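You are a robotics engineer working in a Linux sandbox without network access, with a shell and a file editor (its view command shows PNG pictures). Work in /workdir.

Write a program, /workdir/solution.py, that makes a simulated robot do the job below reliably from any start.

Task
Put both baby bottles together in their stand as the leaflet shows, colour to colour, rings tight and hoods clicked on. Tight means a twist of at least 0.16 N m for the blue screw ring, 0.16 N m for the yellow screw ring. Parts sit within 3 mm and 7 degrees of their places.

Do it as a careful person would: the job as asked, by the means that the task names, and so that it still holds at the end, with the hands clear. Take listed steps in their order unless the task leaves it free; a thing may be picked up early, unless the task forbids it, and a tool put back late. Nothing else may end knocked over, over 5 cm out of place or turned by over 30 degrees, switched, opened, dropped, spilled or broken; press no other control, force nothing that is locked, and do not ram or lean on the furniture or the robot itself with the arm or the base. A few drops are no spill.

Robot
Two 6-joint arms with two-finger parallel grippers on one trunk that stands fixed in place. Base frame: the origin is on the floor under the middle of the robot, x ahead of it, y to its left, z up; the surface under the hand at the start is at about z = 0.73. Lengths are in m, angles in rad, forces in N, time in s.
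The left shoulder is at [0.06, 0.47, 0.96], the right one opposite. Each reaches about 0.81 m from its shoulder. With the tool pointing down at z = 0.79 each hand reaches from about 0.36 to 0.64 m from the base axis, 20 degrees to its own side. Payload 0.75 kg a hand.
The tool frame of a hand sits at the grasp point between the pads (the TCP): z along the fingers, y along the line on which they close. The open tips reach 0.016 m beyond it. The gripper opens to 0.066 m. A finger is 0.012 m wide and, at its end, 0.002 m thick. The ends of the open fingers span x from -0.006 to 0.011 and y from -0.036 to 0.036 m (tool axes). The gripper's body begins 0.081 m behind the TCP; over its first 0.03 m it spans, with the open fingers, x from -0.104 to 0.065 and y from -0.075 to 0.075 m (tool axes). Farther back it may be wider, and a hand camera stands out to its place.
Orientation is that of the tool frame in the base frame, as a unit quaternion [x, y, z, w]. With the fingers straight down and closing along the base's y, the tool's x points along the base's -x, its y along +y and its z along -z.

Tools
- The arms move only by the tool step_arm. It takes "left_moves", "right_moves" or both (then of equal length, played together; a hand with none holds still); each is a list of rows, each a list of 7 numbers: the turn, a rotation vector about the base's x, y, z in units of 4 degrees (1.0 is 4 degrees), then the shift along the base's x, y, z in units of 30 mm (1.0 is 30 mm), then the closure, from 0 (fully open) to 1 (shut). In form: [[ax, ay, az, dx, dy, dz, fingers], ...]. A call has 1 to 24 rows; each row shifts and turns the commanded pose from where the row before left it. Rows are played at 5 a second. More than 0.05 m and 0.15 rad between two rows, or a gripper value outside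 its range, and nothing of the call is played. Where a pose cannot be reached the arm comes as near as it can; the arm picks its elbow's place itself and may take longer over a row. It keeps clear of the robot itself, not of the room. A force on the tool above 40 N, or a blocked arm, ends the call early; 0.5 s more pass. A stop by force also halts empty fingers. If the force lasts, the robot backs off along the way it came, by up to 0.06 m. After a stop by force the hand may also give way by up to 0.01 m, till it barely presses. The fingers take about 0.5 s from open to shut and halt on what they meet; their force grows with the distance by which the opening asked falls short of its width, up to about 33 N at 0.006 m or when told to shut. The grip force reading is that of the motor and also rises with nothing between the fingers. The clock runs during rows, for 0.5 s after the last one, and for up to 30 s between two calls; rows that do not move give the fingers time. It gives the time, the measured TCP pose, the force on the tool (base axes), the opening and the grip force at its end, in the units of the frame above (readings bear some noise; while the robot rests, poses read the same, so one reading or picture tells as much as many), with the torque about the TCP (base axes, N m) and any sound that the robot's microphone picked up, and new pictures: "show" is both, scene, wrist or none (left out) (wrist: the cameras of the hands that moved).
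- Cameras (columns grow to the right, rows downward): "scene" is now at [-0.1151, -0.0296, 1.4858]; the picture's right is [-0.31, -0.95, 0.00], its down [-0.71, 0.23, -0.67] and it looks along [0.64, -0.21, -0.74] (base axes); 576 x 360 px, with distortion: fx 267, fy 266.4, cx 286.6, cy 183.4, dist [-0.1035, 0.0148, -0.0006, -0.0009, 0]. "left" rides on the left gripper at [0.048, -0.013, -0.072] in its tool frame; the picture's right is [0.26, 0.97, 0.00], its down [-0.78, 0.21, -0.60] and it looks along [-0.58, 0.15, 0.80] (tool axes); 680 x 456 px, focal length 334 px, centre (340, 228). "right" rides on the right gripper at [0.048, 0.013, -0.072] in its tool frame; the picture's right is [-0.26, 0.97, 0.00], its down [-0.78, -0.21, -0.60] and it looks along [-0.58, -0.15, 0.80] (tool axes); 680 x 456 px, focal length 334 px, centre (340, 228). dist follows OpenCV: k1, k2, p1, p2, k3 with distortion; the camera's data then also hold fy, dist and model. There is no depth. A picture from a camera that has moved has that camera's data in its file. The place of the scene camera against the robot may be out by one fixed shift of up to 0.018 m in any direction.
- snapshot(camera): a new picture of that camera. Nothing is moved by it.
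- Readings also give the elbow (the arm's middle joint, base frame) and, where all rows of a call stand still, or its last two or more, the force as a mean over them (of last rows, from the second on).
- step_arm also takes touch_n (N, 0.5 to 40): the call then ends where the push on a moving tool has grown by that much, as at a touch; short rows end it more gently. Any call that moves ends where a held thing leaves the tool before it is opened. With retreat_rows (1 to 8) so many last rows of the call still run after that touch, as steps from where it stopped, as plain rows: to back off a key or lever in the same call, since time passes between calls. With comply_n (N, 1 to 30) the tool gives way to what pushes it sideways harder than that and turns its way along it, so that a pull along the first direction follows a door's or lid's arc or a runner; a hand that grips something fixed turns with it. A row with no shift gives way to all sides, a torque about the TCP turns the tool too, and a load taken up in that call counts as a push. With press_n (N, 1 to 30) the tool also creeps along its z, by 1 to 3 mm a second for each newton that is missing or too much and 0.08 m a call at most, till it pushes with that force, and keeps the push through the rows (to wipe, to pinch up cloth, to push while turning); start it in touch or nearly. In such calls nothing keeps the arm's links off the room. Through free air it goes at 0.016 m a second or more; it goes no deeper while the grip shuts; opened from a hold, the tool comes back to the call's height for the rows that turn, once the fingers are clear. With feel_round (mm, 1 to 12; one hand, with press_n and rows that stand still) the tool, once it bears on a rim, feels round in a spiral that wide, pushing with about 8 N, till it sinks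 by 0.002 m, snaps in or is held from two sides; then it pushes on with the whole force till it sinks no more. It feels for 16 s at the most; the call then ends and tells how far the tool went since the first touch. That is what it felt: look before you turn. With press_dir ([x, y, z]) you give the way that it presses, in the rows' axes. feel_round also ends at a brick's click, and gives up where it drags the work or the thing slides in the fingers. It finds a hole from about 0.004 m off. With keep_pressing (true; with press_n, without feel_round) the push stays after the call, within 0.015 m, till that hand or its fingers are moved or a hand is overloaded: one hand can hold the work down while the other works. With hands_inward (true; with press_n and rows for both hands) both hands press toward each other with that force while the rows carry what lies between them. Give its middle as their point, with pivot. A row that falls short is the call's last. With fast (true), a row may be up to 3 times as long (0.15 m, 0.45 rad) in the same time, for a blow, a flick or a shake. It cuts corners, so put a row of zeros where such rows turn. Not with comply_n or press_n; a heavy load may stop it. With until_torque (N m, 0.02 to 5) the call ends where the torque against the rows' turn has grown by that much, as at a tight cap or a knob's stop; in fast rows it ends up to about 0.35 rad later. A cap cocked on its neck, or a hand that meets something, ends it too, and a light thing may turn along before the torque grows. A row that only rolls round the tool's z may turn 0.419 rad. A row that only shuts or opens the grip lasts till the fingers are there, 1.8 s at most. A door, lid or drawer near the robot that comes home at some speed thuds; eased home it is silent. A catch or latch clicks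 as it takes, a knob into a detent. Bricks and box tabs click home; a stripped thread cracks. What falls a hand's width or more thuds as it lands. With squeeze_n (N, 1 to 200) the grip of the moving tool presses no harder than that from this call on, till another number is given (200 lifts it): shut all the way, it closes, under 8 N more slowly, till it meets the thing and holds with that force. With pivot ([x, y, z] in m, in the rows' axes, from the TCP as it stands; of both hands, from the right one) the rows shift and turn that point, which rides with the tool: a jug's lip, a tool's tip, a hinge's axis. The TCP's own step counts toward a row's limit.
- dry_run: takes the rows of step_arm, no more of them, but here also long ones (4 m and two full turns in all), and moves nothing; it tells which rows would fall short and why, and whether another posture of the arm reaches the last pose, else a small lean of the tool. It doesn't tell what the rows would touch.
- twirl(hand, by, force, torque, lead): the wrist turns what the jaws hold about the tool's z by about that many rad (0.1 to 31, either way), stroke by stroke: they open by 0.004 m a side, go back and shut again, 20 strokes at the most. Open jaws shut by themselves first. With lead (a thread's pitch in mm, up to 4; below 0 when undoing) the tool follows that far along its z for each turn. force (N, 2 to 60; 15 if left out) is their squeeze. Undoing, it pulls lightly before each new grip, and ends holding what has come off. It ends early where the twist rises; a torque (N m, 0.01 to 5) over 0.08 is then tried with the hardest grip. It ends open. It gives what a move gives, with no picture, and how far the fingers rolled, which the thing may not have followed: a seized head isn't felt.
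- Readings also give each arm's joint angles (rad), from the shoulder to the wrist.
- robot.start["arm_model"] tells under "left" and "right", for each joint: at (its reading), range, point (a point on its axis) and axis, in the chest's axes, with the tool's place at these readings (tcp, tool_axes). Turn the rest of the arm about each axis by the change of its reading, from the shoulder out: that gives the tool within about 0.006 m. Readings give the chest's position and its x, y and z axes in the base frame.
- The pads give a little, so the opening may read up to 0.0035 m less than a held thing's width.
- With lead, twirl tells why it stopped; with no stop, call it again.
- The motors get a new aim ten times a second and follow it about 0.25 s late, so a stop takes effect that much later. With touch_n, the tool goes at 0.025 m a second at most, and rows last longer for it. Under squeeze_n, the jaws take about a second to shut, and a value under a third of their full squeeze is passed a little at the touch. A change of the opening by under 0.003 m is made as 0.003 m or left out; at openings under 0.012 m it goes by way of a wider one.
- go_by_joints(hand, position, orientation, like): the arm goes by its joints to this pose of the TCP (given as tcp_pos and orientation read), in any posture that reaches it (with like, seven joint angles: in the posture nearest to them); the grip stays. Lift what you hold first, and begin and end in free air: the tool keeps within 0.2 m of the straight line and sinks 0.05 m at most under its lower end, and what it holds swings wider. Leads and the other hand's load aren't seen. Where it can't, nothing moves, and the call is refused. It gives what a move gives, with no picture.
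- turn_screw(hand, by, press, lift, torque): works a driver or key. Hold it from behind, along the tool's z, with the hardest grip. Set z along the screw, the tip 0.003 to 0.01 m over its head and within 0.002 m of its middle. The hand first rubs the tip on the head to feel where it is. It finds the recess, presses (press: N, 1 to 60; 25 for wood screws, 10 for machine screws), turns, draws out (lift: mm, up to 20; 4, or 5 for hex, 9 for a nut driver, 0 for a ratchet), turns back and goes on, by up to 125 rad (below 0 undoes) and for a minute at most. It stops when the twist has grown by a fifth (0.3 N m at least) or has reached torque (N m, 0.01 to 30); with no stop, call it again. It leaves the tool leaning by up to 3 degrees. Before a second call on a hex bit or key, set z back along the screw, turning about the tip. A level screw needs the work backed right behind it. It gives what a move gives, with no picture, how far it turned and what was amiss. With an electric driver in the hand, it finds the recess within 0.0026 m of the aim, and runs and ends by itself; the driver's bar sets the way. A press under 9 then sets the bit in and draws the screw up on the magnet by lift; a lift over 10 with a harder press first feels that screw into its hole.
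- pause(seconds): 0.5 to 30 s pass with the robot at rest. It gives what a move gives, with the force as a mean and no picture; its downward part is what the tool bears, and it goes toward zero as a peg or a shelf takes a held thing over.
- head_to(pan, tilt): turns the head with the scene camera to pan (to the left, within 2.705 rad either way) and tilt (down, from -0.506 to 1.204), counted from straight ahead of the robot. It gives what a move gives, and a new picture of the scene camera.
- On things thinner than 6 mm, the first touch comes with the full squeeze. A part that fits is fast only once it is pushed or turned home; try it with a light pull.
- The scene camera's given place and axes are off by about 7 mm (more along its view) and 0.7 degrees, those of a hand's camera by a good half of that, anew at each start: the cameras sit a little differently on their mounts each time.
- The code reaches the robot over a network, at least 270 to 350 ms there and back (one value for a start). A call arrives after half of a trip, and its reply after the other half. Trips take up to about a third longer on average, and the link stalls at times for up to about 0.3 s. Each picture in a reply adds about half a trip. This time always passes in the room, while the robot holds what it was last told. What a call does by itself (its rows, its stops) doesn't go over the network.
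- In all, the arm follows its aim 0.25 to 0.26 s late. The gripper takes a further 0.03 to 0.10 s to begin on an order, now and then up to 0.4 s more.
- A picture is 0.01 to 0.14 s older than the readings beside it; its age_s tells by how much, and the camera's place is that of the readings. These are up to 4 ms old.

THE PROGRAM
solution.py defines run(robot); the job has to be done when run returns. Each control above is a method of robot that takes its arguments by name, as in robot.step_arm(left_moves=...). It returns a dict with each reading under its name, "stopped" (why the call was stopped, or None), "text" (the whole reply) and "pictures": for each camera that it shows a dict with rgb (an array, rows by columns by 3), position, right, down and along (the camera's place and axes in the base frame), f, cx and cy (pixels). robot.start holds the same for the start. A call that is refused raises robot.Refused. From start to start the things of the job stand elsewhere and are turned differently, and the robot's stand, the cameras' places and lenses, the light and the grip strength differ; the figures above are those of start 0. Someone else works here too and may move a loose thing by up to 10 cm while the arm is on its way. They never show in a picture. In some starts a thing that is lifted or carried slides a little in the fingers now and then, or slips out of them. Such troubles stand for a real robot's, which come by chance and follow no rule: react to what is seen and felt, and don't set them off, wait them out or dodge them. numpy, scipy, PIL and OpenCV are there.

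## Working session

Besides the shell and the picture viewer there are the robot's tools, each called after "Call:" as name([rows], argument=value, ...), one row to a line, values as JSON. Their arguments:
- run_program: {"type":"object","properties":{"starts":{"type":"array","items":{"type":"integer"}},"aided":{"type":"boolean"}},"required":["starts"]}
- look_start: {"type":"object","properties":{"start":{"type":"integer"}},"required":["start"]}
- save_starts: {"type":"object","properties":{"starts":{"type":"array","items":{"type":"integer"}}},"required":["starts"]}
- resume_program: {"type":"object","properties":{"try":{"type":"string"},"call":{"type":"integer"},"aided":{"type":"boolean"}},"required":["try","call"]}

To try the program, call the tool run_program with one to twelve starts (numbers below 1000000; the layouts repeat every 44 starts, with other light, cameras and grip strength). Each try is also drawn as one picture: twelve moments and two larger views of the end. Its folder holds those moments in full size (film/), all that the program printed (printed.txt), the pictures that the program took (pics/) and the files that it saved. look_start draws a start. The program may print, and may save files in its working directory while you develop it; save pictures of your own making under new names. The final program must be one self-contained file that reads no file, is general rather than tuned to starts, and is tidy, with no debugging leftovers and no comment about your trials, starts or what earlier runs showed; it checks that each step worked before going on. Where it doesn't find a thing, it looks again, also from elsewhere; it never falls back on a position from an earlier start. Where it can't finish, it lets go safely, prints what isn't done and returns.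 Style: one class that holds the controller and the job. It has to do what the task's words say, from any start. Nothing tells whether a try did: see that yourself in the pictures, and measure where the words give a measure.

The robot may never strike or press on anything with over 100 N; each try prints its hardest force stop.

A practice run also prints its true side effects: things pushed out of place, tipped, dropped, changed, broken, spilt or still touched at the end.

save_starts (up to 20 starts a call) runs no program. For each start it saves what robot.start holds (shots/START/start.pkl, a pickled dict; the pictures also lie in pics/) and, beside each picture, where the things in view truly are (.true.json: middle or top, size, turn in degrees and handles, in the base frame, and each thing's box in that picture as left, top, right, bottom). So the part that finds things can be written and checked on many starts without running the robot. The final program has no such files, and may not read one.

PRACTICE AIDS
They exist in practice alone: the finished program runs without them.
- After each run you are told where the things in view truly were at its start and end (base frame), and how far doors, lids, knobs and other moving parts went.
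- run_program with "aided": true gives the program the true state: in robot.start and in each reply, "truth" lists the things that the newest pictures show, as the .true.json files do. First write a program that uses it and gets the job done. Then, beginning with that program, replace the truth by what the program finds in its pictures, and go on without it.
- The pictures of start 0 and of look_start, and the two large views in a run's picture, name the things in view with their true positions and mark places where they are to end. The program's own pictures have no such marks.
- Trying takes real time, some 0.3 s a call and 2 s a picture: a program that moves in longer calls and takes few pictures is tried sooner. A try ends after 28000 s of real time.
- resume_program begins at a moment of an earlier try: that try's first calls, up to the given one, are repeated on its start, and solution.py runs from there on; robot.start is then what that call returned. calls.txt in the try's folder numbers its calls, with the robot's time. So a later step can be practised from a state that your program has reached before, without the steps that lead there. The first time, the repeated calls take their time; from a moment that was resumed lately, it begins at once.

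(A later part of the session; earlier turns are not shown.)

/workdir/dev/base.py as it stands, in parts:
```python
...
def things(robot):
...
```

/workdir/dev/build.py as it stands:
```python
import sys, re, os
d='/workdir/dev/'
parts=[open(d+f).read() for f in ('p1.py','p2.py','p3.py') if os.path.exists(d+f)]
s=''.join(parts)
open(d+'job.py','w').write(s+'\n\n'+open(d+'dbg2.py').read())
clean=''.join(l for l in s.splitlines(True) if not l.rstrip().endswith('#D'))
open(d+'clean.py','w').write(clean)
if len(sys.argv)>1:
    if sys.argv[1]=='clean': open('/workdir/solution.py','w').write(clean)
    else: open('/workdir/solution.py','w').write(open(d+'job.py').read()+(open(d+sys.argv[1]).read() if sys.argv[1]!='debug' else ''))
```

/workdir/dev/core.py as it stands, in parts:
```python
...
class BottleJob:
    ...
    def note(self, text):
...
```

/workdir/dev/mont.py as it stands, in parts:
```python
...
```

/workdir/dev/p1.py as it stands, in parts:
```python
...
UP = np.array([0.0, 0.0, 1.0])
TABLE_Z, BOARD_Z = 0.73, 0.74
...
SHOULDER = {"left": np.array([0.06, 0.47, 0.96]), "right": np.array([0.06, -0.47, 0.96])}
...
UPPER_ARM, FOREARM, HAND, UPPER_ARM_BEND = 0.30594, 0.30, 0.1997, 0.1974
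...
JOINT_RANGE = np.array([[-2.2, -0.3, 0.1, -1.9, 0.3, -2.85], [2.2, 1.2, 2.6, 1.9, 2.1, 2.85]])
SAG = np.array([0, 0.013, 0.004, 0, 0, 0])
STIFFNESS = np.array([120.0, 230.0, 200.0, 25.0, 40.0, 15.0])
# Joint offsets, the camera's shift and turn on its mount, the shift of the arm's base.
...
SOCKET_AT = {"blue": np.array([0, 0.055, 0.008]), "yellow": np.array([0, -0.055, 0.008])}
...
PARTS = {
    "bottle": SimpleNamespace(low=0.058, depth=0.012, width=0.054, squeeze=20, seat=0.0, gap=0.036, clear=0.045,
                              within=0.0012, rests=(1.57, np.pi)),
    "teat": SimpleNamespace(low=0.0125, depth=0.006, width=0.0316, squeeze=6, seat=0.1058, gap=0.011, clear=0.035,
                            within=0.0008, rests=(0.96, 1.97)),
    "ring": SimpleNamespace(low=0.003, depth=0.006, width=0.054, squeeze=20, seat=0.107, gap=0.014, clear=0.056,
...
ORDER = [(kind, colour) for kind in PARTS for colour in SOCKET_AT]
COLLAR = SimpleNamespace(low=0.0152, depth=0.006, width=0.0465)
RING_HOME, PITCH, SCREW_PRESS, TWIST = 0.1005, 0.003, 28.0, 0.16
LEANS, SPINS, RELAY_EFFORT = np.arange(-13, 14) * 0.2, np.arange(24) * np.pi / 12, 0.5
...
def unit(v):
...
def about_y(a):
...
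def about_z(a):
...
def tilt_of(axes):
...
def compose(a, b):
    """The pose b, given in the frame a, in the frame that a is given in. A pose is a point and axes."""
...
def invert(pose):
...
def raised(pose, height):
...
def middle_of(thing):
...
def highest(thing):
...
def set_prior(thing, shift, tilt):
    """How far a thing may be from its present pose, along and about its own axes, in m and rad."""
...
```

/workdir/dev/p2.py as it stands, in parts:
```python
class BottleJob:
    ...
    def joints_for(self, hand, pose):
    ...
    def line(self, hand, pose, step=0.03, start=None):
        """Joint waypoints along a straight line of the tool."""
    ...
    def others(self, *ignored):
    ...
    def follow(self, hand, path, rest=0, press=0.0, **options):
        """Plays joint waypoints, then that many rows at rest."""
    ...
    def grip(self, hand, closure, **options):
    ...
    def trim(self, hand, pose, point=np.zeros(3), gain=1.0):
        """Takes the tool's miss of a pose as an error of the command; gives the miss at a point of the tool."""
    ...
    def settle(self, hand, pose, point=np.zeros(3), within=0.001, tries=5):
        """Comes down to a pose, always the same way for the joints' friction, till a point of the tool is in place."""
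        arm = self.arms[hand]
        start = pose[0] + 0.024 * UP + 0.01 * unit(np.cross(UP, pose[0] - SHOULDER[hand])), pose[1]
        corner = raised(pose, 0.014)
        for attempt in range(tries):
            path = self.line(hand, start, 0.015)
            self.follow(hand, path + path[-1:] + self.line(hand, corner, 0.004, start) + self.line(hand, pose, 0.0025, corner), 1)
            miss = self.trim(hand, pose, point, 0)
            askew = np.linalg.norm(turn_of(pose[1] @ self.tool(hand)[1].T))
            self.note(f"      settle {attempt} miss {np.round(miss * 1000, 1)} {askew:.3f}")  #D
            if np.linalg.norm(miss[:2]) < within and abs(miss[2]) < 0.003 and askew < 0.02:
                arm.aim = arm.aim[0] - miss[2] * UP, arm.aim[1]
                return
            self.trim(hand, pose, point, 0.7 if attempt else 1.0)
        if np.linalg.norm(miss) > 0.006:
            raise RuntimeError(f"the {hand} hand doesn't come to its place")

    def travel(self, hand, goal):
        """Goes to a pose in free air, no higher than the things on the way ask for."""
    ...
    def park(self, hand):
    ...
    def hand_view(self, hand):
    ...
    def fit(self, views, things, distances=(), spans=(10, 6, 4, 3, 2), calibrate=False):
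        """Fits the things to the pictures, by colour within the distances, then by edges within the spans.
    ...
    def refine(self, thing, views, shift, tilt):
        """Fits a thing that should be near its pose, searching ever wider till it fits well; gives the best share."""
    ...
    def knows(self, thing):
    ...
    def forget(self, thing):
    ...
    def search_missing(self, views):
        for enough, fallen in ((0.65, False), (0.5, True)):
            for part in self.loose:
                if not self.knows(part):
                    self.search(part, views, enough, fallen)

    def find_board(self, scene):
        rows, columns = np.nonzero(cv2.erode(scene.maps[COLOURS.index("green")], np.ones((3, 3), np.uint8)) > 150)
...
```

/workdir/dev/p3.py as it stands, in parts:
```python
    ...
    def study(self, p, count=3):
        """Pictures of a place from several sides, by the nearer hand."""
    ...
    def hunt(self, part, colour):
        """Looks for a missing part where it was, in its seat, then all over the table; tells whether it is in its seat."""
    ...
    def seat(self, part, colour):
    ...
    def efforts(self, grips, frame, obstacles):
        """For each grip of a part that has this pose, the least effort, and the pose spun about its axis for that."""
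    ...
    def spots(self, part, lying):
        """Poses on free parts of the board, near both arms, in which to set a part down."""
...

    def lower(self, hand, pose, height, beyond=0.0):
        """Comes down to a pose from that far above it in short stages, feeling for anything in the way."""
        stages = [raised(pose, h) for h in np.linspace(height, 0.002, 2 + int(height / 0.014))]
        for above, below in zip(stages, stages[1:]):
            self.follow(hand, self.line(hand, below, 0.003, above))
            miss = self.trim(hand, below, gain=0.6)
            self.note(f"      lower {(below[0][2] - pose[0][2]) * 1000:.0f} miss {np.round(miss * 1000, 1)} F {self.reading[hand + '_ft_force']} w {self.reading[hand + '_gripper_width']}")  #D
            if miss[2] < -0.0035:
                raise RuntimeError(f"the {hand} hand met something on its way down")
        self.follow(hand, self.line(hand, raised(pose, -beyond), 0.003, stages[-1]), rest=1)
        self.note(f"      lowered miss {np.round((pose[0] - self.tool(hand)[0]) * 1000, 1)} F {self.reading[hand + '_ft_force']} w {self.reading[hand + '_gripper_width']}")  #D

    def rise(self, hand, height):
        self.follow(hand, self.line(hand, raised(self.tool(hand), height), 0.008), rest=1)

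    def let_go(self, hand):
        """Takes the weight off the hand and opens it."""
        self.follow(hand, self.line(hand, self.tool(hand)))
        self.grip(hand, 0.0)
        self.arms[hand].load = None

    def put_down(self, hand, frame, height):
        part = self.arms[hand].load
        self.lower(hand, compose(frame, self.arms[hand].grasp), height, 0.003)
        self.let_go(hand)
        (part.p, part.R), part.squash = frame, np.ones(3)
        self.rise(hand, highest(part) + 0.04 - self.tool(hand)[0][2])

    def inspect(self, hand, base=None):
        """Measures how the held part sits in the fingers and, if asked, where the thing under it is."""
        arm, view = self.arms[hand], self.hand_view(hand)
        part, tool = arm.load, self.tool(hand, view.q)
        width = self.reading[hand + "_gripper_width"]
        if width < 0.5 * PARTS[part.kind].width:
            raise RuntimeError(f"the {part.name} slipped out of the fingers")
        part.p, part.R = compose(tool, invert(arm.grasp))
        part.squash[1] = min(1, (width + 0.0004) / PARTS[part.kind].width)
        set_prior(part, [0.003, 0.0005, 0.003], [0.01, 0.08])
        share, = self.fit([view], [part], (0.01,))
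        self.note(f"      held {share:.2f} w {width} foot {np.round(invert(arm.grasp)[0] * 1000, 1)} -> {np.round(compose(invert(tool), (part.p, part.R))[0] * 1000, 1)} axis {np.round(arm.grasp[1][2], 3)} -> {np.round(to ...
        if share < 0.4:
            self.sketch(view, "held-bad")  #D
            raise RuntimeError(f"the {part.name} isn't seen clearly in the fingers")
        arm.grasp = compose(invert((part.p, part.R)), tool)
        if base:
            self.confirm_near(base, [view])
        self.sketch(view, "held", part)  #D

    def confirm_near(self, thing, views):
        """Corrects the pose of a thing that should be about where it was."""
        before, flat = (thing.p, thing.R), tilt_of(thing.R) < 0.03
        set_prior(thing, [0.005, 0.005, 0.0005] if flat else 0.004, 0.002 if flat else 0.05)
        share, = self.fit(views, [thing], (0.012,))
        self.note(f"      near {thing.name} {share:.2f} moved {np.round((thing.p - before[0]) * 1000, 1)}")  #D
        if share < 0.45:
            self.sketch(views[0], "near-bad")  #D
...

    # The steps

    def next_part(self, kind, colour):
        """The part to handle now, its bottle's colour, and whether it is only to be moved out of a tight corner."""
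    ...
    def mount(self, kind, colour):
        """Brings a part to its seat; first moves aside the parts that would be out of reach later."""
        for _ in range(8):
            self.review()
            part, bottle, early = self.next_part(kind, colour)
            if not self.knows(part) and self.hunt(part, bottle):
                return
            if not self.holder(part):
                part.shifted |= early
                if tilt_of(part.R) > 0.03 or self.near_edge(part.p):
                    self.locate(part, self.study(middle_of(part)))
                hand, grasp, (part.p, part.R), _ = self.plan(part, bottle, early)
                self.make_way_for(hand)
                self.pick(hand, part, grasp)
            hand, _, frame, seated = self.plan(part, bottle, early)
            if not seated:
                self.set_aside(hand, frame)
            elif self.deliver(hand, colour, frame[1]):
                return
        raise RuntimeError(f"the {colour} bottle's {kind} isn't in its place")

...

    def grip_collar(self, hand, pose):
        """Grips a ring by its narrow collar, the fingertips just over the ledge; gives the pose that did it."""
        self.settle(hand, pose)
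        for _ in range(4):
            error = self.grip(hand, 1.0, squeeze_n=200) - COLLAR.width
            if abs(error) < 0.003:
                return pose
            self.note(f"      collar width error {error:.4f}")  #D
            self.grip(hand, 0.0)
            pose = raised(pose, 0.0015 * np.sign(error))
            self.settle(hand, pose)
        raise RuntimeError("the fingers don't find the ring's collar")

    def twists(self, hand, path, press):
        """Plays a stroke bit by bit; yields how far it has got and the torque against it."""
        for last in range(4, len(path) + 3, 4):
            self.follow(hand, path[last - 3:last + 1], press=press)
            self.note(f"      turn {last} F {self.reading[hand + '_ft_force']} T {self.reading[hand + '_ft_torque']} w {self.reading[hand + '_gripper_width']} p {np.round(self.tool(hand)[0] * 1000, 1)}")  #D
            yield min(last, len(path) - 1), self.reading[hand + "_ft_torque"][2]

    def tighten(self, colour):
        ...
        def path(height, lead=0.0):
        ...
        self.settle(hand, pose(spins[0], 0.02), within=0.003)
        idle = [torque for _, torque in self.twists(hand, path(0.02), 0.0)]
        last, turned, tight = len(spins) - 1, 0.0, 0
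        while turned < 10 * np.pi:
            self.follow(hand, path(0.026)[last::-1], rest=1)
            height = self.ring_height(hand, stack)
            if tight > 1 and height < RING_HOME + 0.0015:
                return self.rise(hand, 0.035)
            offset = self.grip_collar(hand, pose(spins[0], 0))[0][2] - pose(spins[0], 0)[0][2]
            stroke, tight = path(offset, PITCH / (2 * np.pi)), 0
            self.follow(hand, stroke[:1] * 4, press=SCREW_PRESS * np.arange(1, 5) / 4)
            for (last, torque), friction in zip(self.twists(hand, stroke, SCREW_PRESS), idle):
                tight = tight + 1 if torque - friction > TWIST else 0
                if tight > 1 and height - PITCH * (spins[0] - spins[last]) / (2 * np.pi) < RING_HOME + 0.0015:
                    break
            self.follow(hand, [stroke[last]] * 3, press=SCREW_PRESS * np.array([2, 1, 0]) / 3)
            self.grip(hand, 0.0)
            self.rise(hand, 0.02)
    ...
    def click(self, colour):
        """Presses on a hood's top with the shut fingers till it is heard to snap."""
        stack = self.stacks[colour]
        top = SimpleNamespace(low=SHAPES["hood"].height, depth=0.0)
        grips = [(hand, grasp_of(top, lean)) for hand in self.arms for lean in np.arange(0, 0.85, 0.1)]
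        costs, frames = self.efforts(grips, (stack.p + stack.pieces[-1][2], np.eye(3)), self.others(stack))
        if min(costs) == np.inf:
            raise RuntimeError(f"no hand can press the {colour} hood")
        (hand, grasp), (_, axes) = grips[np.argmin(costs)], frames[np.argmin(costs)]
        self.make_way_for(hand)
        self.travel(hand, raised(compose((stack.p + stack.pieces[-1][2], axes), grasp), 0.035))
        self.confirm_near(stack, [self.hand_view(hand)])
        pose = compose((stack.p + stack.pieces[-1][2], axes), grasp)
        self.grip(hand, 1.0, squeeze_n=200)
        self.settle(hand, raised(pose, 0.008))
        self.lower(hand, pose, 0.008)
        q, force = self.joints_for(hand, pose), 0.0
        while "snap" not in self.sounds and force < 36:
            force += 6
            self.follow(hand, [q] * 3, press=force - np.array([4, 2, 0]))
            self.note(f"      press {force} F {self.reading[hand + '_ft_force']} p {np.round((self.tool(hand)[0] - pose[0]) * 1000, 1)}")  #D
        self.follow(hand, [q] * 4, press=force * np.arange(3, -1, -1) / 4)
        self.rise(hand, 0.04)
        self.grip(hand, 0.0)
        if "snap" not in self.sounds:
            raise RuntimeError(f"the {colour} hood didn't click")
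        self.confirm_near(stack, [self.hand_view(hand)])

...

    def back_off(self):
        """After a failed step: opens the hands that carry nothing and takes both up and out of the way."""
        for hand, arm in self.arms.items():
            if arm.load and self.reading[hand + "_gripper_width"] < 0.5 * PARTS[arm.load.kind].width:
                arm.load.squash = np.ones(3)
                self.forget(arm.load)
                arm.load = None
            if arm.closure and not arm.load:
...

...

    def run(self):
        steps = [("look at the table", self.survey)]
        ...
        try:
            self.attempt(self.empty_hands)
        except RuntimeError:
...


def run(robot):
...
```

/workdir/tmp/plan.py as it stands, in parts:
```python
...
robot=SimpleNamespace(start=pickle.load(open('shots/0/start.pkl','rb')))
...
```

```bash
cd /workdir && grep -v "guess\|confirm " runs/032_start0/notes.txt | head -150; cat tmp/sk.py; ls runs/032_start0 runs/032_start0/dbg | head -80
```

```text
== look at the table  call 0 t=0.0 cpu 0
calibrate green board 0.97 white stand 0.94 blue bottle 0.91 yellow bottle 0.92 tan teat 0.91 tan teat 0.90 blue ring 0.92 yellow ring 0.92 blue hood 0.97 yellow hood 0.95
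calibrate green board 0.97 white stand 0.94 blue bottle 0.92 yellow bottle 0.92 tan teat 0.91 tan teat 0.90 blue ring 0.91 yellow ring 0.92 blue hood 0.97 yellow hood 0.96
== put the bottle for the blue socket in place  call 46 t=129.0 cpu 17
   plan blue bottle->blue right lean 0.20 cost 0.19+0.05 from [ 0.47  -0.013  0.74 ] to [ 0.454 -0.11   0.747] tilt 0.00 early False
      near blue bottle 0.98 moved [-0.   0.2  1.4]
      settle 0 miss [ 1.  -2.4  1.8] 0.008
      settle 1 miss [2.1 1.4 7.5] 0.024
      settle 2 miss [-0.   1.4  5.5] 0.012
      settle 3 miss [-0.7 -1.1 -2.5] 0.004
      lower 60 miss [-0.1 -0.4 -0.7] F [5.5, 6.5, 1.0] w 0.066
      lower 48 miss [-0.3 -0.6 -3.8] F [4.4, 5.8, 1.9] w 0.066
  !! the right hand met something on its way down t=174.9 calls=58
   plan blue bottle->blue right lean 0.20 cost 0.19+0.05 from [ 0.47  -0.013  0.741] to [ 0.454 -0.11   0.747] tilt 0.00 early False
      near blue bottle 0.98 moved [-0.3 -0.2  0.3]
      settle 0 miss [ 0.3 -0.6 -7.9] 0.018
      settle 1 miss [-0.8  0.5  0.6] 0.006
      lower 60 miss [-1.1  0.3 -0.5] F [0.5, 0.9, 2.4] w 0.066
      lower 48 miss [-1.   0.8 -1. ] F [1.7, 1.2, 1.8] w 0.066
      lower 37 miss [-0.9  0.9 -1.1] F [1.7, 1.3, 2.1] w 0.066
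      lower 25 miss [-1.1  0.1  0.4] F [0.6, 0.1, 2.2] w 0.066
      lower 14 miss [-0.4  1.2  0.1] F [1.0, 2.1, 1.4] w 0.066
      lower 2 miss [-1.   0.3 -0.5] F [1.4, 1.5, 2.6] w 0.066
      lowered miss [-0.7  0.4 -0.4] F [0.9, 1.3, 2.5] w 0.066
      gripped 0.0528 18.7
   plan blue bottle->blue right lean 0.20 cost 0.00+0.05 from [ 0.469 -0.013  0.742] to [ 0.454 -0.11   0.747] tilt 0.00 early False
      held 0.50 w 0.0525 foot [12.2  0.  68.8] -> [10.1  0.5 68.9] axis [-0.199  0.    -0.98 ] -> [-0.184  0.003 -0.983]
      near white stand 0.85 moved [-0.  -0.2  0.2]
      settle 0 miss [ 2.8 -1.8  0.6] 0.006
      settle 1 miss [ 1.   0.5 -0.4] 0.006
      held 0.57 w 0.0525 foot [10.1  0.5 68.9] -> [10.2  0.5 68.8] axis [-0.184  0.003 -0.983] -> [-0.183  0.004 -0.983]
      near white stand 0.76 moved [-0.2  0.4 -0.2]
      settle 0 miss [0.7 0.8 0.1] 0.004
      held 0.60 w 0.0525 foot [10.2  0.5 68.8] -> [10.   0.5 68.9] axis [-0.183  0.004 -0.983] -> [-0.182  0.003 -0.983]
      lined up [-0.7 -0.8 -0.4] tilt 0.004 TRUE d [0. 0.] z 0.781 tilt 2 mine z 0.7831
      lower 25 miss [-0.6  0.4 -2.3] F [-1.4, 0.9, 2.7] w 0.0525
      lower 13 miss [0.  0.8 1.2] F [0.8, 0.9, 2.1] w 0.0525
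      lower 2 miss [ 0.   1.  -0.9] F [1.3, 0.3, 0.8] w 0.0525
      lowered miss [-1.3 -0.1 -1.7] F [-0.7, -1.1, 7.4] w 0.0525
      near white stand 0.73 moved [ 0.9  0.6 -0.2]
   on seat 0.78 [-2.3 -3.9  1.5] tilt 0.062 TRUE d [1. 0.] z 0.748 tilt 0 mine z 0.7487
      near white stand 0.94 moved [0.5 0.2 0.1]
   on seat 0.92 [0.9 0.5 1.5] tilt 0.006 TRUE d [1. 0.] z 0.748 tilt 0 mine z 0.7487
== put the bottle for the yellow socket in place  call 96 t=264.1 cpu 21
   plan yellow bottle->yellow right lean 0.00 cost 0.01+0.01 from [ 0.468 -0.389  0.74 ] to [ 0.454 -0.219  0.747] tilt 0.00 early False
      near yellow bottle 0.95 moved [-0.5  0.3  0.8]
      settle 0 miss [-1.8 -0.9 -1.4] 0.008
      settle 1 miss [0.5 0.1 0.3] 0.009
      lower 60 miss [ 0.9  0.3 -0.7] F [1.8, 0.6, 2.5] w 0.0655
      lower 49 miss [ 0.1 -0.1  1. ] F [0.7, 0.5, 3.0] w 0.0655
      lower 37 miss [-0.5 -0.  -1.8] F [0.4, 0.7, 2.0] w 0.0655
      lower 25 miss [0.6 0.2 0. ] F [0.8, 1.1, 2.4] w 0.0655
      lower 14 miss [-1.2  0.   1.2] F [0.9, 0.7, 2.4] w 0.0655
      lower 2 miss [-0.1  0.2  0.5] F [1.4, 0.7, 2.5] w 0.0655
      lowered miss [-0.1  0.4  1.1] F [0.9, 1.2, 3.3] w 0.0655
      gripped 0.053 17.2
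   plan yellow bottle->yellow right lean 0.00 cost 0.00+0.01 from [ 0.468 -0.388  0.741] to [ 0.454 -0.219  0.747] tilt 0.00 early False
      held 0.41 w 0.053 foot [ 0.   0.  72.4] -> [-0.2 -0.2 73.7] axis [-0.  0. -1.] -> [ 0.013  0.015 -1.   ]
      near white stand 0.82 moved [1.  0.  0.2]
      settle 0 miss [ 2.5 -0.1  0.2] 0.008
      held 0.68 w 0.053 foot [-0.2 -0.2 73.7] -> [ 0.4 -0.2 72.8] axis [ 0.013  0.015 -1.   ] -> [-0.005  0.009 -1.   ]
      near white stand 0.72 moved [-0.3 -0.1  0.3]
      settle 0 miss [ 2.6 -1.3  0.2] 0.011
      settle 1 miss [ 0.4  0.7 -0.5] 0.011
      held 0.47 w 0.053 foot [ 0.4 -0.2 72.8] -> [ 0.9 -0.2 73.6] axis [-0.005  0.009 -1.   ] -> [-0.034  0.002 -0.999]
      lined up [-1.2 -0.7 -0.6] tilt 0.028 TRUE d [ 2. -1.] z 0.782 tilt 1 mine z 0.7831
      lower 25 miss [-0.3  1.7  0.6] F [0.7, 1.0, 2.1] w 0.053
      lower 13 miss [-1.   1.  -1.3] F [0.7, 1.1, 2.0] w 0.053
      lower 2 miss [-0.8  1.3  0.6] F [1.8, 0.3, 4.6] w 0.053
      lowered miss [-2.3  0.6 -0.6] F [0.3, -0.9, 7.8] w 0.053
      near white stand 0.59 moved [ 2.1 -0.6  0.1]
   on seat 0.72 [-1.6 -0.5  0.8] tilt 0.005 TRUE d [1. 1.] z 0.748 tilt 0 mine z 0.7486
== put the teat for the blue socket in place  call 126 t=331.3 cpu 23
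   plan tan teat->blue right lean 0.20 cost 0.08+0.05 from [ 0.343 -0.103  0.741] to [ 0.456 -0.109  0.854] tilt 0.00 early False
      near tan teat 0.87 moved [0.  0.4 0.1]
      settle 0 miss [ 3.4 -1.5 -0.8] 0.010
      settle 1 miss [ 0.4 -0.2 -0.4] 0.010
      lower 41 miss [-0.1 -0.2 -0.9] F [0.6, 1.7, 2.8] w 0.066
      lower 28 miss [-0.1 -0.2  0.4] F [0.6, 2.0, 2.4] w 0.066
      lower 15 miss [0.1 0.3 0.1] F [-0.6, 0.8, 2.7] w 0.066
      lower 2 miss [-0.2 -0.1  0.6] F [0.0, 2.2, 2.2] w 0.066
      lowered miss [-0.6  0.4  0.1] F [1.7, 0.9, 2.9] w 0.066
      gripped 0.0281 10.9
   plan tan teat->blue right lean 0.20 cost 0.00+0.05 from [ 0.343 -0.102  0.741] to [ 0.456 -0.109  0.854] tilt 0.00 early False
      held 0.90 w 0.0265 foot [ 1.5  0.  27.8] -> [ 2.9  0.5 27.3] axis [-0.199  0.    -0.98 ] -> [-0.218 -0.005 -0.976]
      near blue bottle 0.58 moved [2.6 1.3 0.2]
      settle 0 miss [1.7 1.4 0.1] 0.002
      held 0.93 w 0.0265 foot [ 2.9  0.5 27.3] -> [ 3.   0.5 27.4] axis [-0.218 -0.005 -0.976] -> [-0.222 -0.006 -0.975]
      near blue bottle 0.45 moved [0.3 1.7 0. ]
      settle 0 miss [1.5 1.5 0.6] 0.004
      settle 1 miss [ 0.6  0.4 -0.3] 0.003
      held 0.90 w 0.0265 foot [ 3.   0.5 27.4] -> [ 3.   0.5 27.3] axis [-0.222 -0.006 -0.975] -> [-0.223 -0.005 -0.975]
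      lined up [-0.7 -0.6  0.1] tilt 0.002 TRUE d [2. 4.] z 0.863 tilt 2 mine z 0.8650
      lower 2 miss [-0.6 -0.2 -3.2] F [-0.1, 0.4, 5.7] w 0.0265
      lowered miss [-1.2 -0.8  2.1] F [0.2, 0.0, 5.9] w 0.0265
      near blue bottle 0.58 moved [-3.6 -3.7  0.2]
   on seat 0.50 [-1.1  0.1  0.1] tilt 0.052 TRUE d [ -9. -10.] z 0.839 tilt 61 mine z 0.8542
      near blue bottle 0.80 moved [0.6 0.4 0.1]
   on seat 0.59 [3.3 2.4 4.5] tilt 0.146 TRUE d [ -9. -10.] z 0.839 tilt 61 mine z 0.8588
   plan tan teat->blue right lean 0.20 cost 0.57+0.05 from [ 0.555 -0.147  0.74 ] to [ 0.456 -0.109  0.854] tilt 0.00 early False
      near tan teat 0.94 moved [ 0.  -0.1  0.3]
      settle 0 miss [1.7 0.3 3.3] 0.006
      settle 1 miss [-0.6 -0.7 -1. ] 0.007
      lower 41 miss [-0.  -0.5 -0.3] F [0.7, 0.9, 3.8] w 0.066
      lower 28 miss [ 0.1 -0.1  0.3] F [2.3, 1.3, 1.8] w 0.066
      lower 15 miss [1.3 0.8 1.5] F [-3.7, -2.5, 1.9] w 0.066
      lower 2 miss [-0.3  0.  -1. ] F [-0.1, 0.8, 3.3] w 0.066
      lowered miss [0.9 0.5 2.5] F [-4.3, -2.2, 2.6] w 0.066
      gripped 0.0385 7.9
   plan tan teat->blue right lean 0.20 cost 0.00+0.05 from [ 0.555 -0.147  0.741] to [ 0.456 -0.109  0.854] tilt 0.00 early False
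      held 0.58 w 0.0364 foot [ 2.   0.  24.1] -> [ 2.   0.1 26.5] axis [-0.199  0.    -0.98 ] -> [-0.324  0.004 -0.946]
      near blue bottle 0.49 moved [-2.6 -4.1 -0.2]
      settle 0 miss [ 0.6 -0.4 -0.9] 0.006
      held 0.58 w 0.0364 foot [ 2.   0.1 26.5] -> [ 3.1  0.1 26.6] axis [-0.324  0.004 -0.946] -> [-0.38  -0.001 -0.925]
      near blue bottle 0.59 moved [1.7 3.7 0.2]
      settle 0 miss [ -2.   -5.4 -10.6] 0.033
   ! t=482.9 call 185 stopped in row 14 (right hand): the held thing left the tool; the commanded pose is now the measured one []
  !! the right arm stopped short: stopped in row 14 (right hand): the held thing left the tool; the commanded pose is now the measured one t=482.9 calls=185
   ! t=488.7 call 186 None ['heard: thud']
   plan tan teat->blue right lean 0.39 cost 0.00+0.16 from [ 0.452 -0.114  0.889] to [ 0.455 -0.11   0.854] tilt 0.00 early False
      held 0.21 w 0.0257 foot [ 3.1  0.1 26.6] -> [ 0.2  0.5 28.6] axis [-0.38  -0.001 -0.925] -> [-0.397  0.006 -0.918]
  !! the tan teat isn't seen clearly in the fingers t=497.7 calls=190
   plan tan teat->blue right lean 0.39 cost 0.00+0.16 from [ 0.459 -0.106  0.922] to [ 0.455 -0.11   0.854] tilt 0.00 early False
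      held 0.19 w 0.0257 foot [ 3.1  0.1 26.6] -> [ 0.2  0.4 27.7] axis [-0.38  -0.001 -0.925] -> [-0.378  0.001 -0.926]
  !! the tan teat isn't seen clearly in the fingers t=510.9 calls=194
   plan tan teat->blue right lean 0.39 cost 0.00+0.16 from [ 0.458 -0.109  0.924] to [ 0.455 -0.11   0.854] tilt 0.00 early False
      held 0.19 w 0.0257 foot [ 3.1  0.1 26.6] -> [ 1.5  0.4 27.4] axis [-0.38  -0.001 -0.925] -> [-0.45   0.005 -0.893]
  !! the tan teat isn't seen clearly in the fingers t=524.0 calls=198
   plan tan teat->blue right lean 0.39 cost 0.00+0.16 from [ 0.457 -0.108  0.923] to [ 0.455 -0.11   0.854] tilt 0.00 early False
      held 0.25 w 0.0257 foot [ 3.1  0.1 26.6] -> [ 1.6  0.7 27.2] axis [-0.38  -0.001 -0.925] -> [-0.443  0.007 -0.896]
  !! the tan teat isn't seen clearly in the fingers t=537.4 calls=202
   plan tan teat->blue right lean 0.39 cost 0.00+0.16 from [ 0.457 -0.108  0.919] to [ 0.455 -0.11   0.854] tilt 0.00 early False
      held 0.24 w 0.0257 foot [ 3.1  0.1 26.6] -> [ 0.6  0.5 27.7] axis [-0.38  -0.001 -0.925] -> [-0.398  0.002 -0.918]
  !! the tan teat isn't seen clearly in the fingers t=550.8 calls=206
      lower 38 miss [ -4.9  -4.  -13.6] F [0.4, 1.5, 2.1] w 0.0257
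  !! the right hand met something on its way down t=560.6 calls=208
      lower 38 miss [-4.6  3.8 -2.2] F [-2.7, -5.4, 1.4] w 0.0257
      lower 26 miss [-0.5 -0.5 -2.1] F [-2.9, -4.7, 2.8] w 0.0257
      lower 14 miss [-0.8 -0.9 -0.5] F [-0.9, -1.6, 2.1] w 0.0257
      lower 2 miss [ -2.2  -4.6 -10.5] F [0.0, -0.7, 6.7] w 0.0257
  !! the right hand met something on its way down t=579.9 calls=214
      lower 38 miss [3.6 6.6 8.8] F [-3.6, -8.4, 1.5] w 0.026
      lower 26 miss [0.2 2.1 4.3] F [-3.2, -8.3, 1.3] w 0.026
      lower 14 miss [-0.9 -0.1  0. ] F [-2.9, -7.2, 2.7] w 0.026
      lower 2 miss [-2.9 -4.3 -9.6] F [0.3, -0.6, 5.7] w 0.0257
  !! the right hand met something on its way down t=599.4 calls=220
      lower 38 miss [4.8 4.4 6.9] F [-4.6, -7.3, 1.5] w 0.026
      lower 26 miss [ 2.5 -0.4  3.3] F [-1.9, -5.2, 1.5] w 0.026
      lower 14 miss [ 2.6 -0.4  1.5] F [-3.6, -8.3, 1.5] w 0.026
      lower 2 miss [-0.1 -5.4 -9.4] F [-3.7, -6.2, 7.4] w 0.0257
import sys; sys.path.insert(0,'dev')
from job import *
from mont import mont
import glob
def load(f):
    v,state=pickle.load(open(f,'rb'))
    v.rgb=cv2.imdecode(v.png,cv2.IMREAD_COLOR)
    v.image=(cv2.GaussianBlur(v.rgb.astype(np.float32),(0,0),0.7)*100).astype(np.uint16); v.maps=colour_maps(v.rgb)
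    J=BottleJob.__new__(BottleJob); J.__dict__.update(state); J.note=print; J.truth=v.truth; J.sketch=lambda *a:None; J.rng=np.random.default_rng(0)
    return J,v
def draw(v,things,s=1,gain=1.3,only=None):
    im=np.clip(cv2.resize(v.rgb[...,::-1],None,fx=s,fy=s,interpolation=cv2.INTER_CUBIC)*gain,0,255).astype(np.uint8)
    for t in only or things:
        l=outline(v,t,things)
        for p,k in zip((l.pixels+.5)*s-.5,l.edge): cv2.circle(im,tuple(np.round(p*8).astype(int)),8,[(0,0,255),(0,255,0),(255,0,255)][k],-1,shift=3)
    return im
def files(run,calls):
    return [f for f in sorted(glob.glob(f'runs/{run}/dbg/0*.pkl')) if int(f.split('/')[-1][:4]) in calls]
if __name__=='__main__':
    fs=files(sys.argv[1],eval(sys.argv[2])); ims=[]
    for f in fs:
        J,v=load(f); ims.append(draw(v,J.things))
    cols=int(sys.argv[3]) if len(sys.argv)>3 else 2
    mont(ims,cols=cols,scale=float(sys.argv[4]) if len(sys.argv)>4 else 1.0,gain=1.0,labels=[f.split('/')[-1] for f in fs])
runs/032_start0:
calls.txt
dbg
film
film.png
notes.txt
pics
printed.txt
solution.py
survey.pkl

runs/032_start0/dbg:
0052_hover.pkl
0064_hover.pkl
0077_held.pkl
0080_held.pkl
0082_held.pkl
0090_seat.pkl
0092_seat.pkl
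0100_hover.pkl
0113_held.pkl
0115_held.pkl
0118_held.pkl
0126_seat.pkl
0130_hover.pkl
0141_held.pkl
0143_held.pkl
0146_held.pkl
0152_seat.pkl
0154_seat.pkl
0170_hover.pkl
0181_held.pkl
0183_held.pkl
0190_held-bad.pkl
0194_held-bad.pkl
0198_held-bad.pkl
0202_held-bad.pkl
0206_held-bad.pkl
cp_0.pkl
cp_126.pkl
cp_46.pkl
cp_96.pkl
```

View /workdir/start0/pics/000_scene.png

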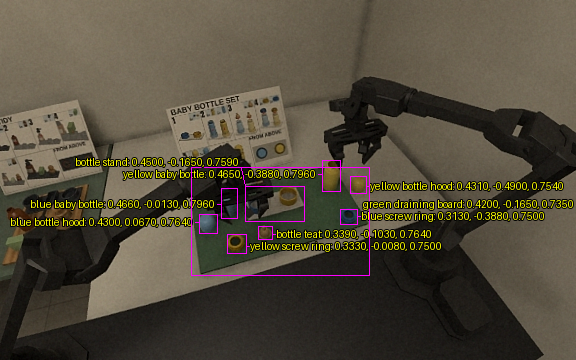

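```bash
cd /workdir && cp -r dev dev_bak_1 && python3 - <<'E'
import re
def sub(f,a,b,n=1):
    s=open(f).read(); assert s.count(a)>=1,(f,a); assert n!=1 or s.count(a)==1,(f,a,s.count(a)); open(f,'w').write(s.replace(a,b))
def between(f,a,b,new):
    s=open(f).read(); i=s.index(a); j=s.index(b,i); open(f,'w').write(s[:i]+new+s[j:])
p1,p2,p3='dev/p1.py','dev/p2.py','dev/p3.py'
sub(p1,'''SAG = np.array([0, 0.013, 0.004, 0, 0, 0])
''','''SAG, RUN_UP = np.array([0, 0.013, 0.004, 0, 0, 0]), np.array([0, 0.04, 0.02, 0, 0, 0])
''')
sub(p1,'"teat": SimpleNamespace(low=0.0125','"teat": SimpleNamespace(low=0.0135')
sub(p1,'COLLAR = SimpleNamespace(low=0.0152, depth=0.006, width=0.0465)','SOFT = ("teat", "hood")\nCOLLAR = SimpleNamespace(low=0.0152, depth=0.006, width=0.0472, squeeze=200)')
sub(p2,'''        start = pose[0] + 0.024 * UP + 0.01 * unit(np.cross(UP, pose[0] - SHOULDER[hand])), pose[1]
        corner = raised(pose, 0.014)
''','''        p, axes = self.tool(hand, self.joints_for(hand, pose) - RUN_UP)
        back = p - pose[0] + HAND * (pose[1] - axes)[:, 2]
        start = pose[0] + 0.025 * back / back[2] + 0.01 * unit(np.cross(UP, pose[0] - SHOULDER[hand])), pose[1]
        corner = pose[0] + 0.014 * back / back[2], pose[1]
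''')
between(p3,'    def lower(self','    def rise(self','''    def lower(self, hand, pose, height, beyond=0.0):
        """Comes down to a pose from that far above it in short stages; tells whether nothing was in the way."""
        stages = [raised(pose, h) for h in np.linspace(height, 0.002, 2 + int(height / 0.014))]
        for above, below in zip(stages, stages[1:]):
            self.follow(hand, self.line(hand, below, 0.003, above))
            miss = self.trim(hand, below, gain=0.6)
            self.note(f"      lower {(below[0][2] - pose[0][2]) * 1000:.0f} miss {np.round(miss * 1000, 1)} F {self.reading[hand + '_ft_force']} w {self.reading[hand + '_gripper_width']}")  #D
            if miss[2] < -0.006:
                return False
        self.follow(hand, self.line(hand, raised(pose, -beyond), 0.003, stages[-1]), rest=1)
        self.note(f"      lowered miss {np.round((pose[0] - self.tool(hand)[0]) * 1000, 1)} F {self.reading[hand + '_ft_force']} w {self.reading[hand + '_gripper_width']}")  #D
        return True

''')
between(p3,'    def let_go(self','    # The steps','''    def let_go(self, hand):
        """Takes the weight off the hand, opens it and lifts it clear of what it held."""
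        arm, tool = self.arms[hand], self.tool(hand)
        part, arm.load = arm.load, None
        self.follow(hand, self.line(hand, tool))
        self.grip(hand, 0.0)
        if part:
            (part.p, part.R), part.squash = compose(tool, invert(arm.grasp)), np.ones(3)
            self.rise(hand, highest(part) + 0.04 - tool[0][2])

    def holds(self, hand):
        load = self.arms[hand].load
        return bool(load) and self.reading[hand + "_gripper_width"] > 0.4 * PARTS[load.kind].width

    def inspect(self, hand):
        """Measures how the held part sits in the fingers; gives the picture."""
        arm, view = self.arms[hand], self.hand_view(hand)
        part, tool = arm.load, self.tool(hand, view.q)
        if not self.holds(hand):
            raise RuntimeError(f"the {part.name} slipped out of the fingers")
        if part.kind in SOFT:
            part.squash[1] = min(1, (self.reading[hand + "_gripper_width"] + 0.0004) / PARTS[part.kind].width)
        fits = []
        for swing, slide in ((0, 0), (0, 0.008), (0.25, 0.002), (-0.25, 0.002), (0.55, 0.002), (-0.55, 0.002)):
            part.p, part.R = compose(compose(raised(tool, -slide), (0.01 * UP, about_y(swing))), compose((-0.01 * UP, np.eye(3)), invert(arm.grasp)))
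            fits.append((self.refine(part, [view], [0.003, 0.0005, 0.003], [0.01, 0.08]), part.p, part.R))
            if fits[-1][0] > 0.6:
                break
        share, part.p, part.R = max(fits, key=lambda fit: fit[0])
        self.note(f"      held {share:.2f} ({len(fits)}) w {self.reading[hand + '_gripper_width']} foot {np.round(invert(arm.grasp)[0] * 1000, 1)} -> {np.round(compose(invert(tool), (part.p, part.R))[0] * 1000, 1)} axis {np.round(arm.grasp[1][2], 3)} -> {np.round(tool[1].T @ part.R[:, 2], 3)}")  #D
        self.sketch(view, "held", part)  #D
        if share < 0.45:
            raise RuntimeError(f"the {part.name} isn't seen clearly in the fingers")
        arm.grasp = compose(invert((part.p, part.R)), tool)
        return view

    def confirm_near(self, thing, views):
        """Corrects the pose of a thing that should be about where it was."""
        before, flat = (thing.p, thing.R), tilt_of(thing.R) < 0.03
        share = self.refine(thing, views, [0.005, 0.005, 0.0005] if flat else 0.004, 0.002 if flat else 0.05)
        self.note(f"      near {thing.name} {share:.2f} moved {np.round((thing.p - before[0]) * 1000, 1)}")  #D
        self.sketch(views[-1], "near")  #D
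        if share < 0.5:
            thing.p, thing.R = before
            raise RuntimeError(f"the {thing.name} isn't where it was")

    def close_on(self, hand, hold, pose, axis, tries):
        """Shuts the fingers, again a little up or down the axis while they catch the wrong width; gives the pose that did it."""
        for attempt in range(tries):
            if attempt:
                self.grip(hand, 0.0)
                pose = pose[0] + 0.0015 * np.sign(error) * axis, pose[1]
                self.settle(hand, pose)
            error = self.grip(hand, 1.0, squeeze_n=hold.squeeze) - hold.width
            self.note(f"      gripped {error + hold.width:.4f} {self.reading[hand + '_finger_force']}")  #D
            if -0.008 < error < 0.002:
                return pose
            if error < -0.9 * hold.width:
                break
        raise RuntimeError(f"the {hand} hand's fingers didn't close on their part")

    def pick(self, hand, part, grasp):
        arm = self.arms[hand]
        height = highest(part) + 0.034 - compose((part.p, part.R), grasp)[0][2]
        self.travel(hand, raised(compose((part.p, part.R), grasp), height + 0.015))
        self.confirm_near(part, [self.hand_view(hand)])
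        pose = compose((part.p, part.R), grasp)
        self.settle(hand, raised(pose, height), within=0.002)
        if not self.lower(hand, pose, height):
            raise RuntimeError(f"the {hand} hand met something over the {part.name}")
        self.close_on(hand, PARTS[part.kind], pose, part.R[:, 2], 3 if part.kind == "teat" else 1)
        arm.load, arm.grasp = part, ((self.tool(hand)[0] - part.p) @ part.R * [1, 0, 1], grasp[1])
        self.rise(hand, 0.025)

    def set_down(self, hand, frame):
        pose = compose(frame, self.arms[hand].grasp)
        self.settle(hand, raised(pose, 0.025), within=0.004)
        self.lower(hand, pose, 0.025, 0.003)
        self.let_go(hand)

    def set_aside(self, hand, frame):
        part = self.arms[hand].load
        self.travel(hand, raised(compose(frame, self.arms[hand].grasp), 0.05))
        self.inspect(hand)
        self.set_down(hand, frame)
        part.p, part.R = frame

    def deliver(self, hand, colour, axes):
        """Lines the held part up over its seat, by eye, and lets it go once it has sunk into it."""
        arm, base = self.arms[hand], self.base(colour)
        part, hold, self.sounds = arm.load, PARTS[arm.load.kind], ""

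        def pose(height):
            return compose((self.seat(part, colour) + height * UP, axes), arm.grasp)

        def lined_up(height, within, tilt):
            self.inspect(hand)
            miss = part.p - self.seat(part, colour) - height * UP
            self.note(f"      lined up {height} {np.round(miss * 1000, 1)} tilt {tilt_of(part.R):.3f} {self.true_offset(part, colour)}")  #D
            return np.linalg.norm(miss[:2]) < within and abs(miss[2]) < 0.0033 and tilt_of(part.R) < tilt

        self.travel(hand, pose(hold.clear + 0.024))
        views = [self.inspect(hand)]
        self.confirm_near(base, views)
        for _ in range(3):
            self.settle(hand, pose(hold.clear), invert(arm.grasp)[0], 0.003)
            self.confirm_near(base, [self.inspect(hand)])
            for _ in range(3):
                self.settle(hand, pose(hold.gap), invert(arm.grasp)[0], hold.within)
                if lined_up(hold.gap, 1.5 * hold.within, 0.05):
                    break
            if self.lower(hand, pose(0), hold.gap, 0.003) and lined_up(0, 0.005, 0.1):
                self.let_go(hand)
                return self.on_seat(part, colour, [self.hand_view(hand)]) or self.on_seat(part, colour, self.study(part.p))
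            self.rise(hand, hold.clear)
        raise RuntimeError(f"the {part.name} doesn't go into its seat")

    def on_seat(self, part, colour, views):
        """Whether the pictures show the part in its seat; if so, it joins that bottle."""
        self.forget(part)
        self.things.append(part)
        part.p, part.R = self.seat(part, colour), np.eye(3)
        self.confirm_near(self.base(colour), views)
        part.p = seat = self.seat(part, colour)
        share = self.refine(part, views, 0.0015, 0.05)
        miss = part.p - seat
        self.note(f"   on seat {share:.2f} {np.round(miss * 1000, 1)} tilt {tilt_of(part.R):.3f} {self.true_offset(part, colour)}")  #D
        self.sketch(views[0], "seat")  #D
        if share < 0.65 or np.linalg.norm(miss[:2]) > 0.0028 or abs(miss[2]) > 0.003 or tilt_of(part.R) > 0.07:
            self.forget(part)
            if len(views) > 1:
                self.search_askew(part, seat, views)
            return False
        self.loose = [other for other in self.loose if other is not part]
        if part.kind == "bottle":
            part.p, part.R = np.r_[middle_of(part)[:2], BOARD_Z + SOCKET_AT[colour][2]], np.eye(3)
            self.stacks[colour] = part
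        else:
            self.stacks[colour].pieces.append((part.shape, part.colour, PARTS[part.kind].seat * UP))
            self.forget(part)
        return True

    def search_askew(self, part, seat, views):
        """Looks for a part that hangs crooked on its seat."""
        fits = []
        for axes in [np.eye(3)] + [about_z(a) @ about_y(tilt) for tilt in (0.3, 0.65, 1.0) for a in SPINS[::3]]:
            part.p, part.R = seat + 0.01 * (UP - axes[:, 2]) + 0.003 * UP, axes
            set_prior(part, 0.008, 0.25)
            fits.append((*self.fit(views, [part], (0.015,), (12, 8, 5, 3, 2)), part.p, part.R))
        share, part.p, part.R = max(fits, key=lambda fit: fit[0])
        self.note(f"   askew {share:.2f} {np.round((part.p - seat) * 1000, 1)} tilt {tilt_of(part.R):.3f}")  #D
        if share > 0.6:
            self.things.append(part)

''')
sub(p3,'''            part, bottle, early = self.next_part(kind, colour)
            if not self.knows(part) and self.hunt(part, bottle):
                return
''','''            for part in self.loose:
                if part.kind == kind and part.colour in (colour, "tan") and not self.knows(part) and self.hunt(part, colour):
                    return
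            part, bottle, early = self.next_part(kind, colour)
''')
between(p3,'    def grip_collar(self','    def twists(self','')
sub(p3,'''            offset = self.grip_collar(hand, pose(spins[0], 0))[0][2] - pose(spins[0], 0)[0][2]
''','''            self.settle(hand, pose(spins[0], 0))
            offset = self.close_on(hand, COLLAR, pose(spins[0], 0), UP, 4)[0][2] - pose(spins[0], 0)[0][2]
''')
sub(p3,'''        self.lower(hand, pose, 0.008)
        q, force''','''        self.lower(hand, pose, 0.008)
        q, force''')
between(p3,'    def back_off(self','    def run(self','''    def back_off(self, unload):
        """Opens the hands that carry nothing, sets down what they carry if asked to, and takes them out of the way."""
        for hand, arm in self.arms.items():
            if arm.load and not self.holds(hand):
                arm.load.squash = np.ones(3)
                self.forget(arm.load)
                arm.load = None
            if arm.closure and not arm.load:
                self.let_go(hand)
        for hand, arm in self.arms.items():
            if arm.load and unload:
                tables = [self.efforts([(hand, arm.grasp)], spot, self.others(arm.load)) for spot in self.spots(arm.load, True)]
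                costs, frames = min(tables, key=lambda table: table[0][0], default=([np.inf], [None]))
                if costs[0] == np.inf:
                    raise RuntimeError(f"there is no room for the {arm.load.name}")
                self.travel(hand, raised(compose(frames[0], arm.grasp), 0.05))
                self.set_down(hand, frames[0])
            self.park(hand)

    def attempt(self, step, *arguments):
        for failures in range(6):
            try:
                if failures:
                    self.back_off(unload=failures > 1)
                return step(*arguments)
            except (RuntimeError, self.robot.Refused) as trouble:
                print(f"Trouble: {trouble}")
                self.note(f"  !! {trouble} t={self.reading['t']} calls={self.calls}")  #D
        raise RuntimeError("it failed again and again")

''')
sub(p3,'self.attempt(self.empty_hands)','self.attempt(self.back_off, True)')
E
python3 dev/build.py debug && python3 -c "
import sys; sys.path.insert(0,'dev'); import job, clean" && cat tmp/id.py tmp/plan.py
```

```text
import sys; sys.path.insert(0,'dev'); sys.path.insert(0,'tmp')
from job import *
import pickle, time
from lay import truth
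def revive(J,v):
    rgb=cv2.imdecode(v.png,cv2.IMREAD_COLOR); v.error=np.zeros(6)
    return J.develop(v,rgb)
def load(run):
    start=int(run.split('start')[1])
    robot=SimpleNamespace(start=pickle.load(open(f'shots/{start}/start.pkl','rb')) if start<60 else pickle.load(open(f'shots/0/start.pkl','rb')))
    J=BottleJob(robot); J.note=lambda t: print(t) if VERB else None; J.keep=lambda *a:None
    scene,views=pickle.load(open(f'runs/{run}/survey.pkl','rb'))
    scene=revive(J,scene); views=[revive(J,v) for v in views]
    return J,scene,views
NAME={'bottle':'baby bottle','ring':'screw ring','hood':'bottle hood','teat':'bottle teat','stand':'bottle stand','board':'draining board'}
def compare(J,ts):
    out=[]
    for t in J.things:
        c=[x for x in ts if x['name'].endswith(NAME[t.kind]) and (t.kind in('teat','stand','board') or x['name'].startswith(t.colour))]
        m=middle_of(t) if t.kind!='stand' else t.p+UP*0.019
        x=min(c,key=lambda x:np.linalg.norm(np.array(x['centre'])-m))
        out.append(f"  {t.name:14s} {np.round(m,3)} err {np.round((m-x['centre'])*1000,1)} tilt {np.degrees(tilt_of(t.R)):.1f} true {x['tilt']} low {lowest(t) if t.shape.round else 0:.4f}")
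    return out
VERB=True
if __name__=='__main__':
    VERB=len(sys.argv)<3
    J,scene,views=load(sys.argv[1])
    t0=time.process_time(); print(J.overview(scene), time.process_time()-t0)
    print(J.identify(scene,views), time.process_time()-t0)
    ts=[x for v in [scene]+views for x in v.truth]
    print('\n'.join(compare(J,ts))); print('missing',[p.name for p in J.loose if not J.knows(p)])
    for h in J.arms: print(h,np.round(J.arms[h].calibration,4))
    print(scene.error)
import sys; sys.path.insert(0,'dev'); sys.path.insert(0,'tmp')
from job import *
from lay import truth
robot=SimpleNamespace(start=pickle.load(open('shots/0/start.pkl','rb')))
def world(i):
    J=BottleJob(robot); J.note=lambda t:None
    ts=truth(i); used=[]
    def find(kind,colour):
        for x in ts:
            if x['name'].endswith(TRUE_NAME[kind]) and (kind in('teat','stand','board') or x['name'].startswith(colour)) and not any(u['name']==x['name'] and np.linalg.norm(np.subtract(u['centre'],x['centre']))<.01 for u in used):
                used.append(x); return x
    for t in [J.board,J.stand]+J.loose:
        x=find(t.kind,t.colour)
        if x is None: continue
        t.p=np.r_[x['centre'][:2],x['foot_top_z'][0]]
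        if t.kind in('stand','board'): t.R=about_z(np.radians(x['yaw']+90))
        elif x['tilt']>5:
            t.R=about_z(-np.pi/2 if x['tilt']<40 else 0)@about_y(np.radians(x['tilt'])); t.p=np.array(x['centre'])-t.R[:,2]*t.shape.height/2
        J.things.append(t)
    J.loose=[t for t in J.loose if J.knows(t)]
    return J
if __name__=='__main__':
  for i in eval(sys.argv[1]):
    J=world(i); s=f'{i}: '; t0=time.process_time()
    for kind,colour in ORDER:
        if not any(p.kind==kind and p.colour in(colour,'tan') for p in J.loose) or (kind=='teat' and sum(p.kind=='teat' for p in J.loose)<2):
            t=make_thing(kind,'tan' if kind=='teat' else colour,[.3,-.55-.001*len(s),.73]); J.loose.append(t); J.things.append(t); s+='? '
    for kind,colour in ORDER:
            try:
                for leg in range(8):
                    part,bottle,early=J.next_part(kind,colour); part.shifted|=early
                    s+=('*' if early else '')+part.kind[0]+':'
                    hand,grasp,(part.p,part.R),_=J.plan(part,bottle,early)
                    J.arms[hand].load,J.arms[hand].grasp=part,grasp
                    _,_,frame,seated=J.plan(part,bottle,early); J.arms[hand].load=None
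                    s+=f"{hand[0].upper()}{np.pi-tilt_of(grasp[1]):.1f}"+('' if seated else '> ')
                    part.p,part.R=frame
                    if seated: break
            except RuntimeError as e: s+='FAIL'; part=J.part_for(kind,colour)
            s+=' '; J.loose=[p for p in J.loose if p is not part]
            if kind=='bottle':
                part.p,part.R=J.seat(part,colour),np.eye(3); J.stacks[colour]=part; J.forget(part); J.things.append(part)
            else: J.forget(part); J.stacks[colour].pieces.append((part.shape,part.colour,PARTS[kind].seat*UP))
    print(s,f'{time.process_time()-t0:.0f}s',flush=True)
```

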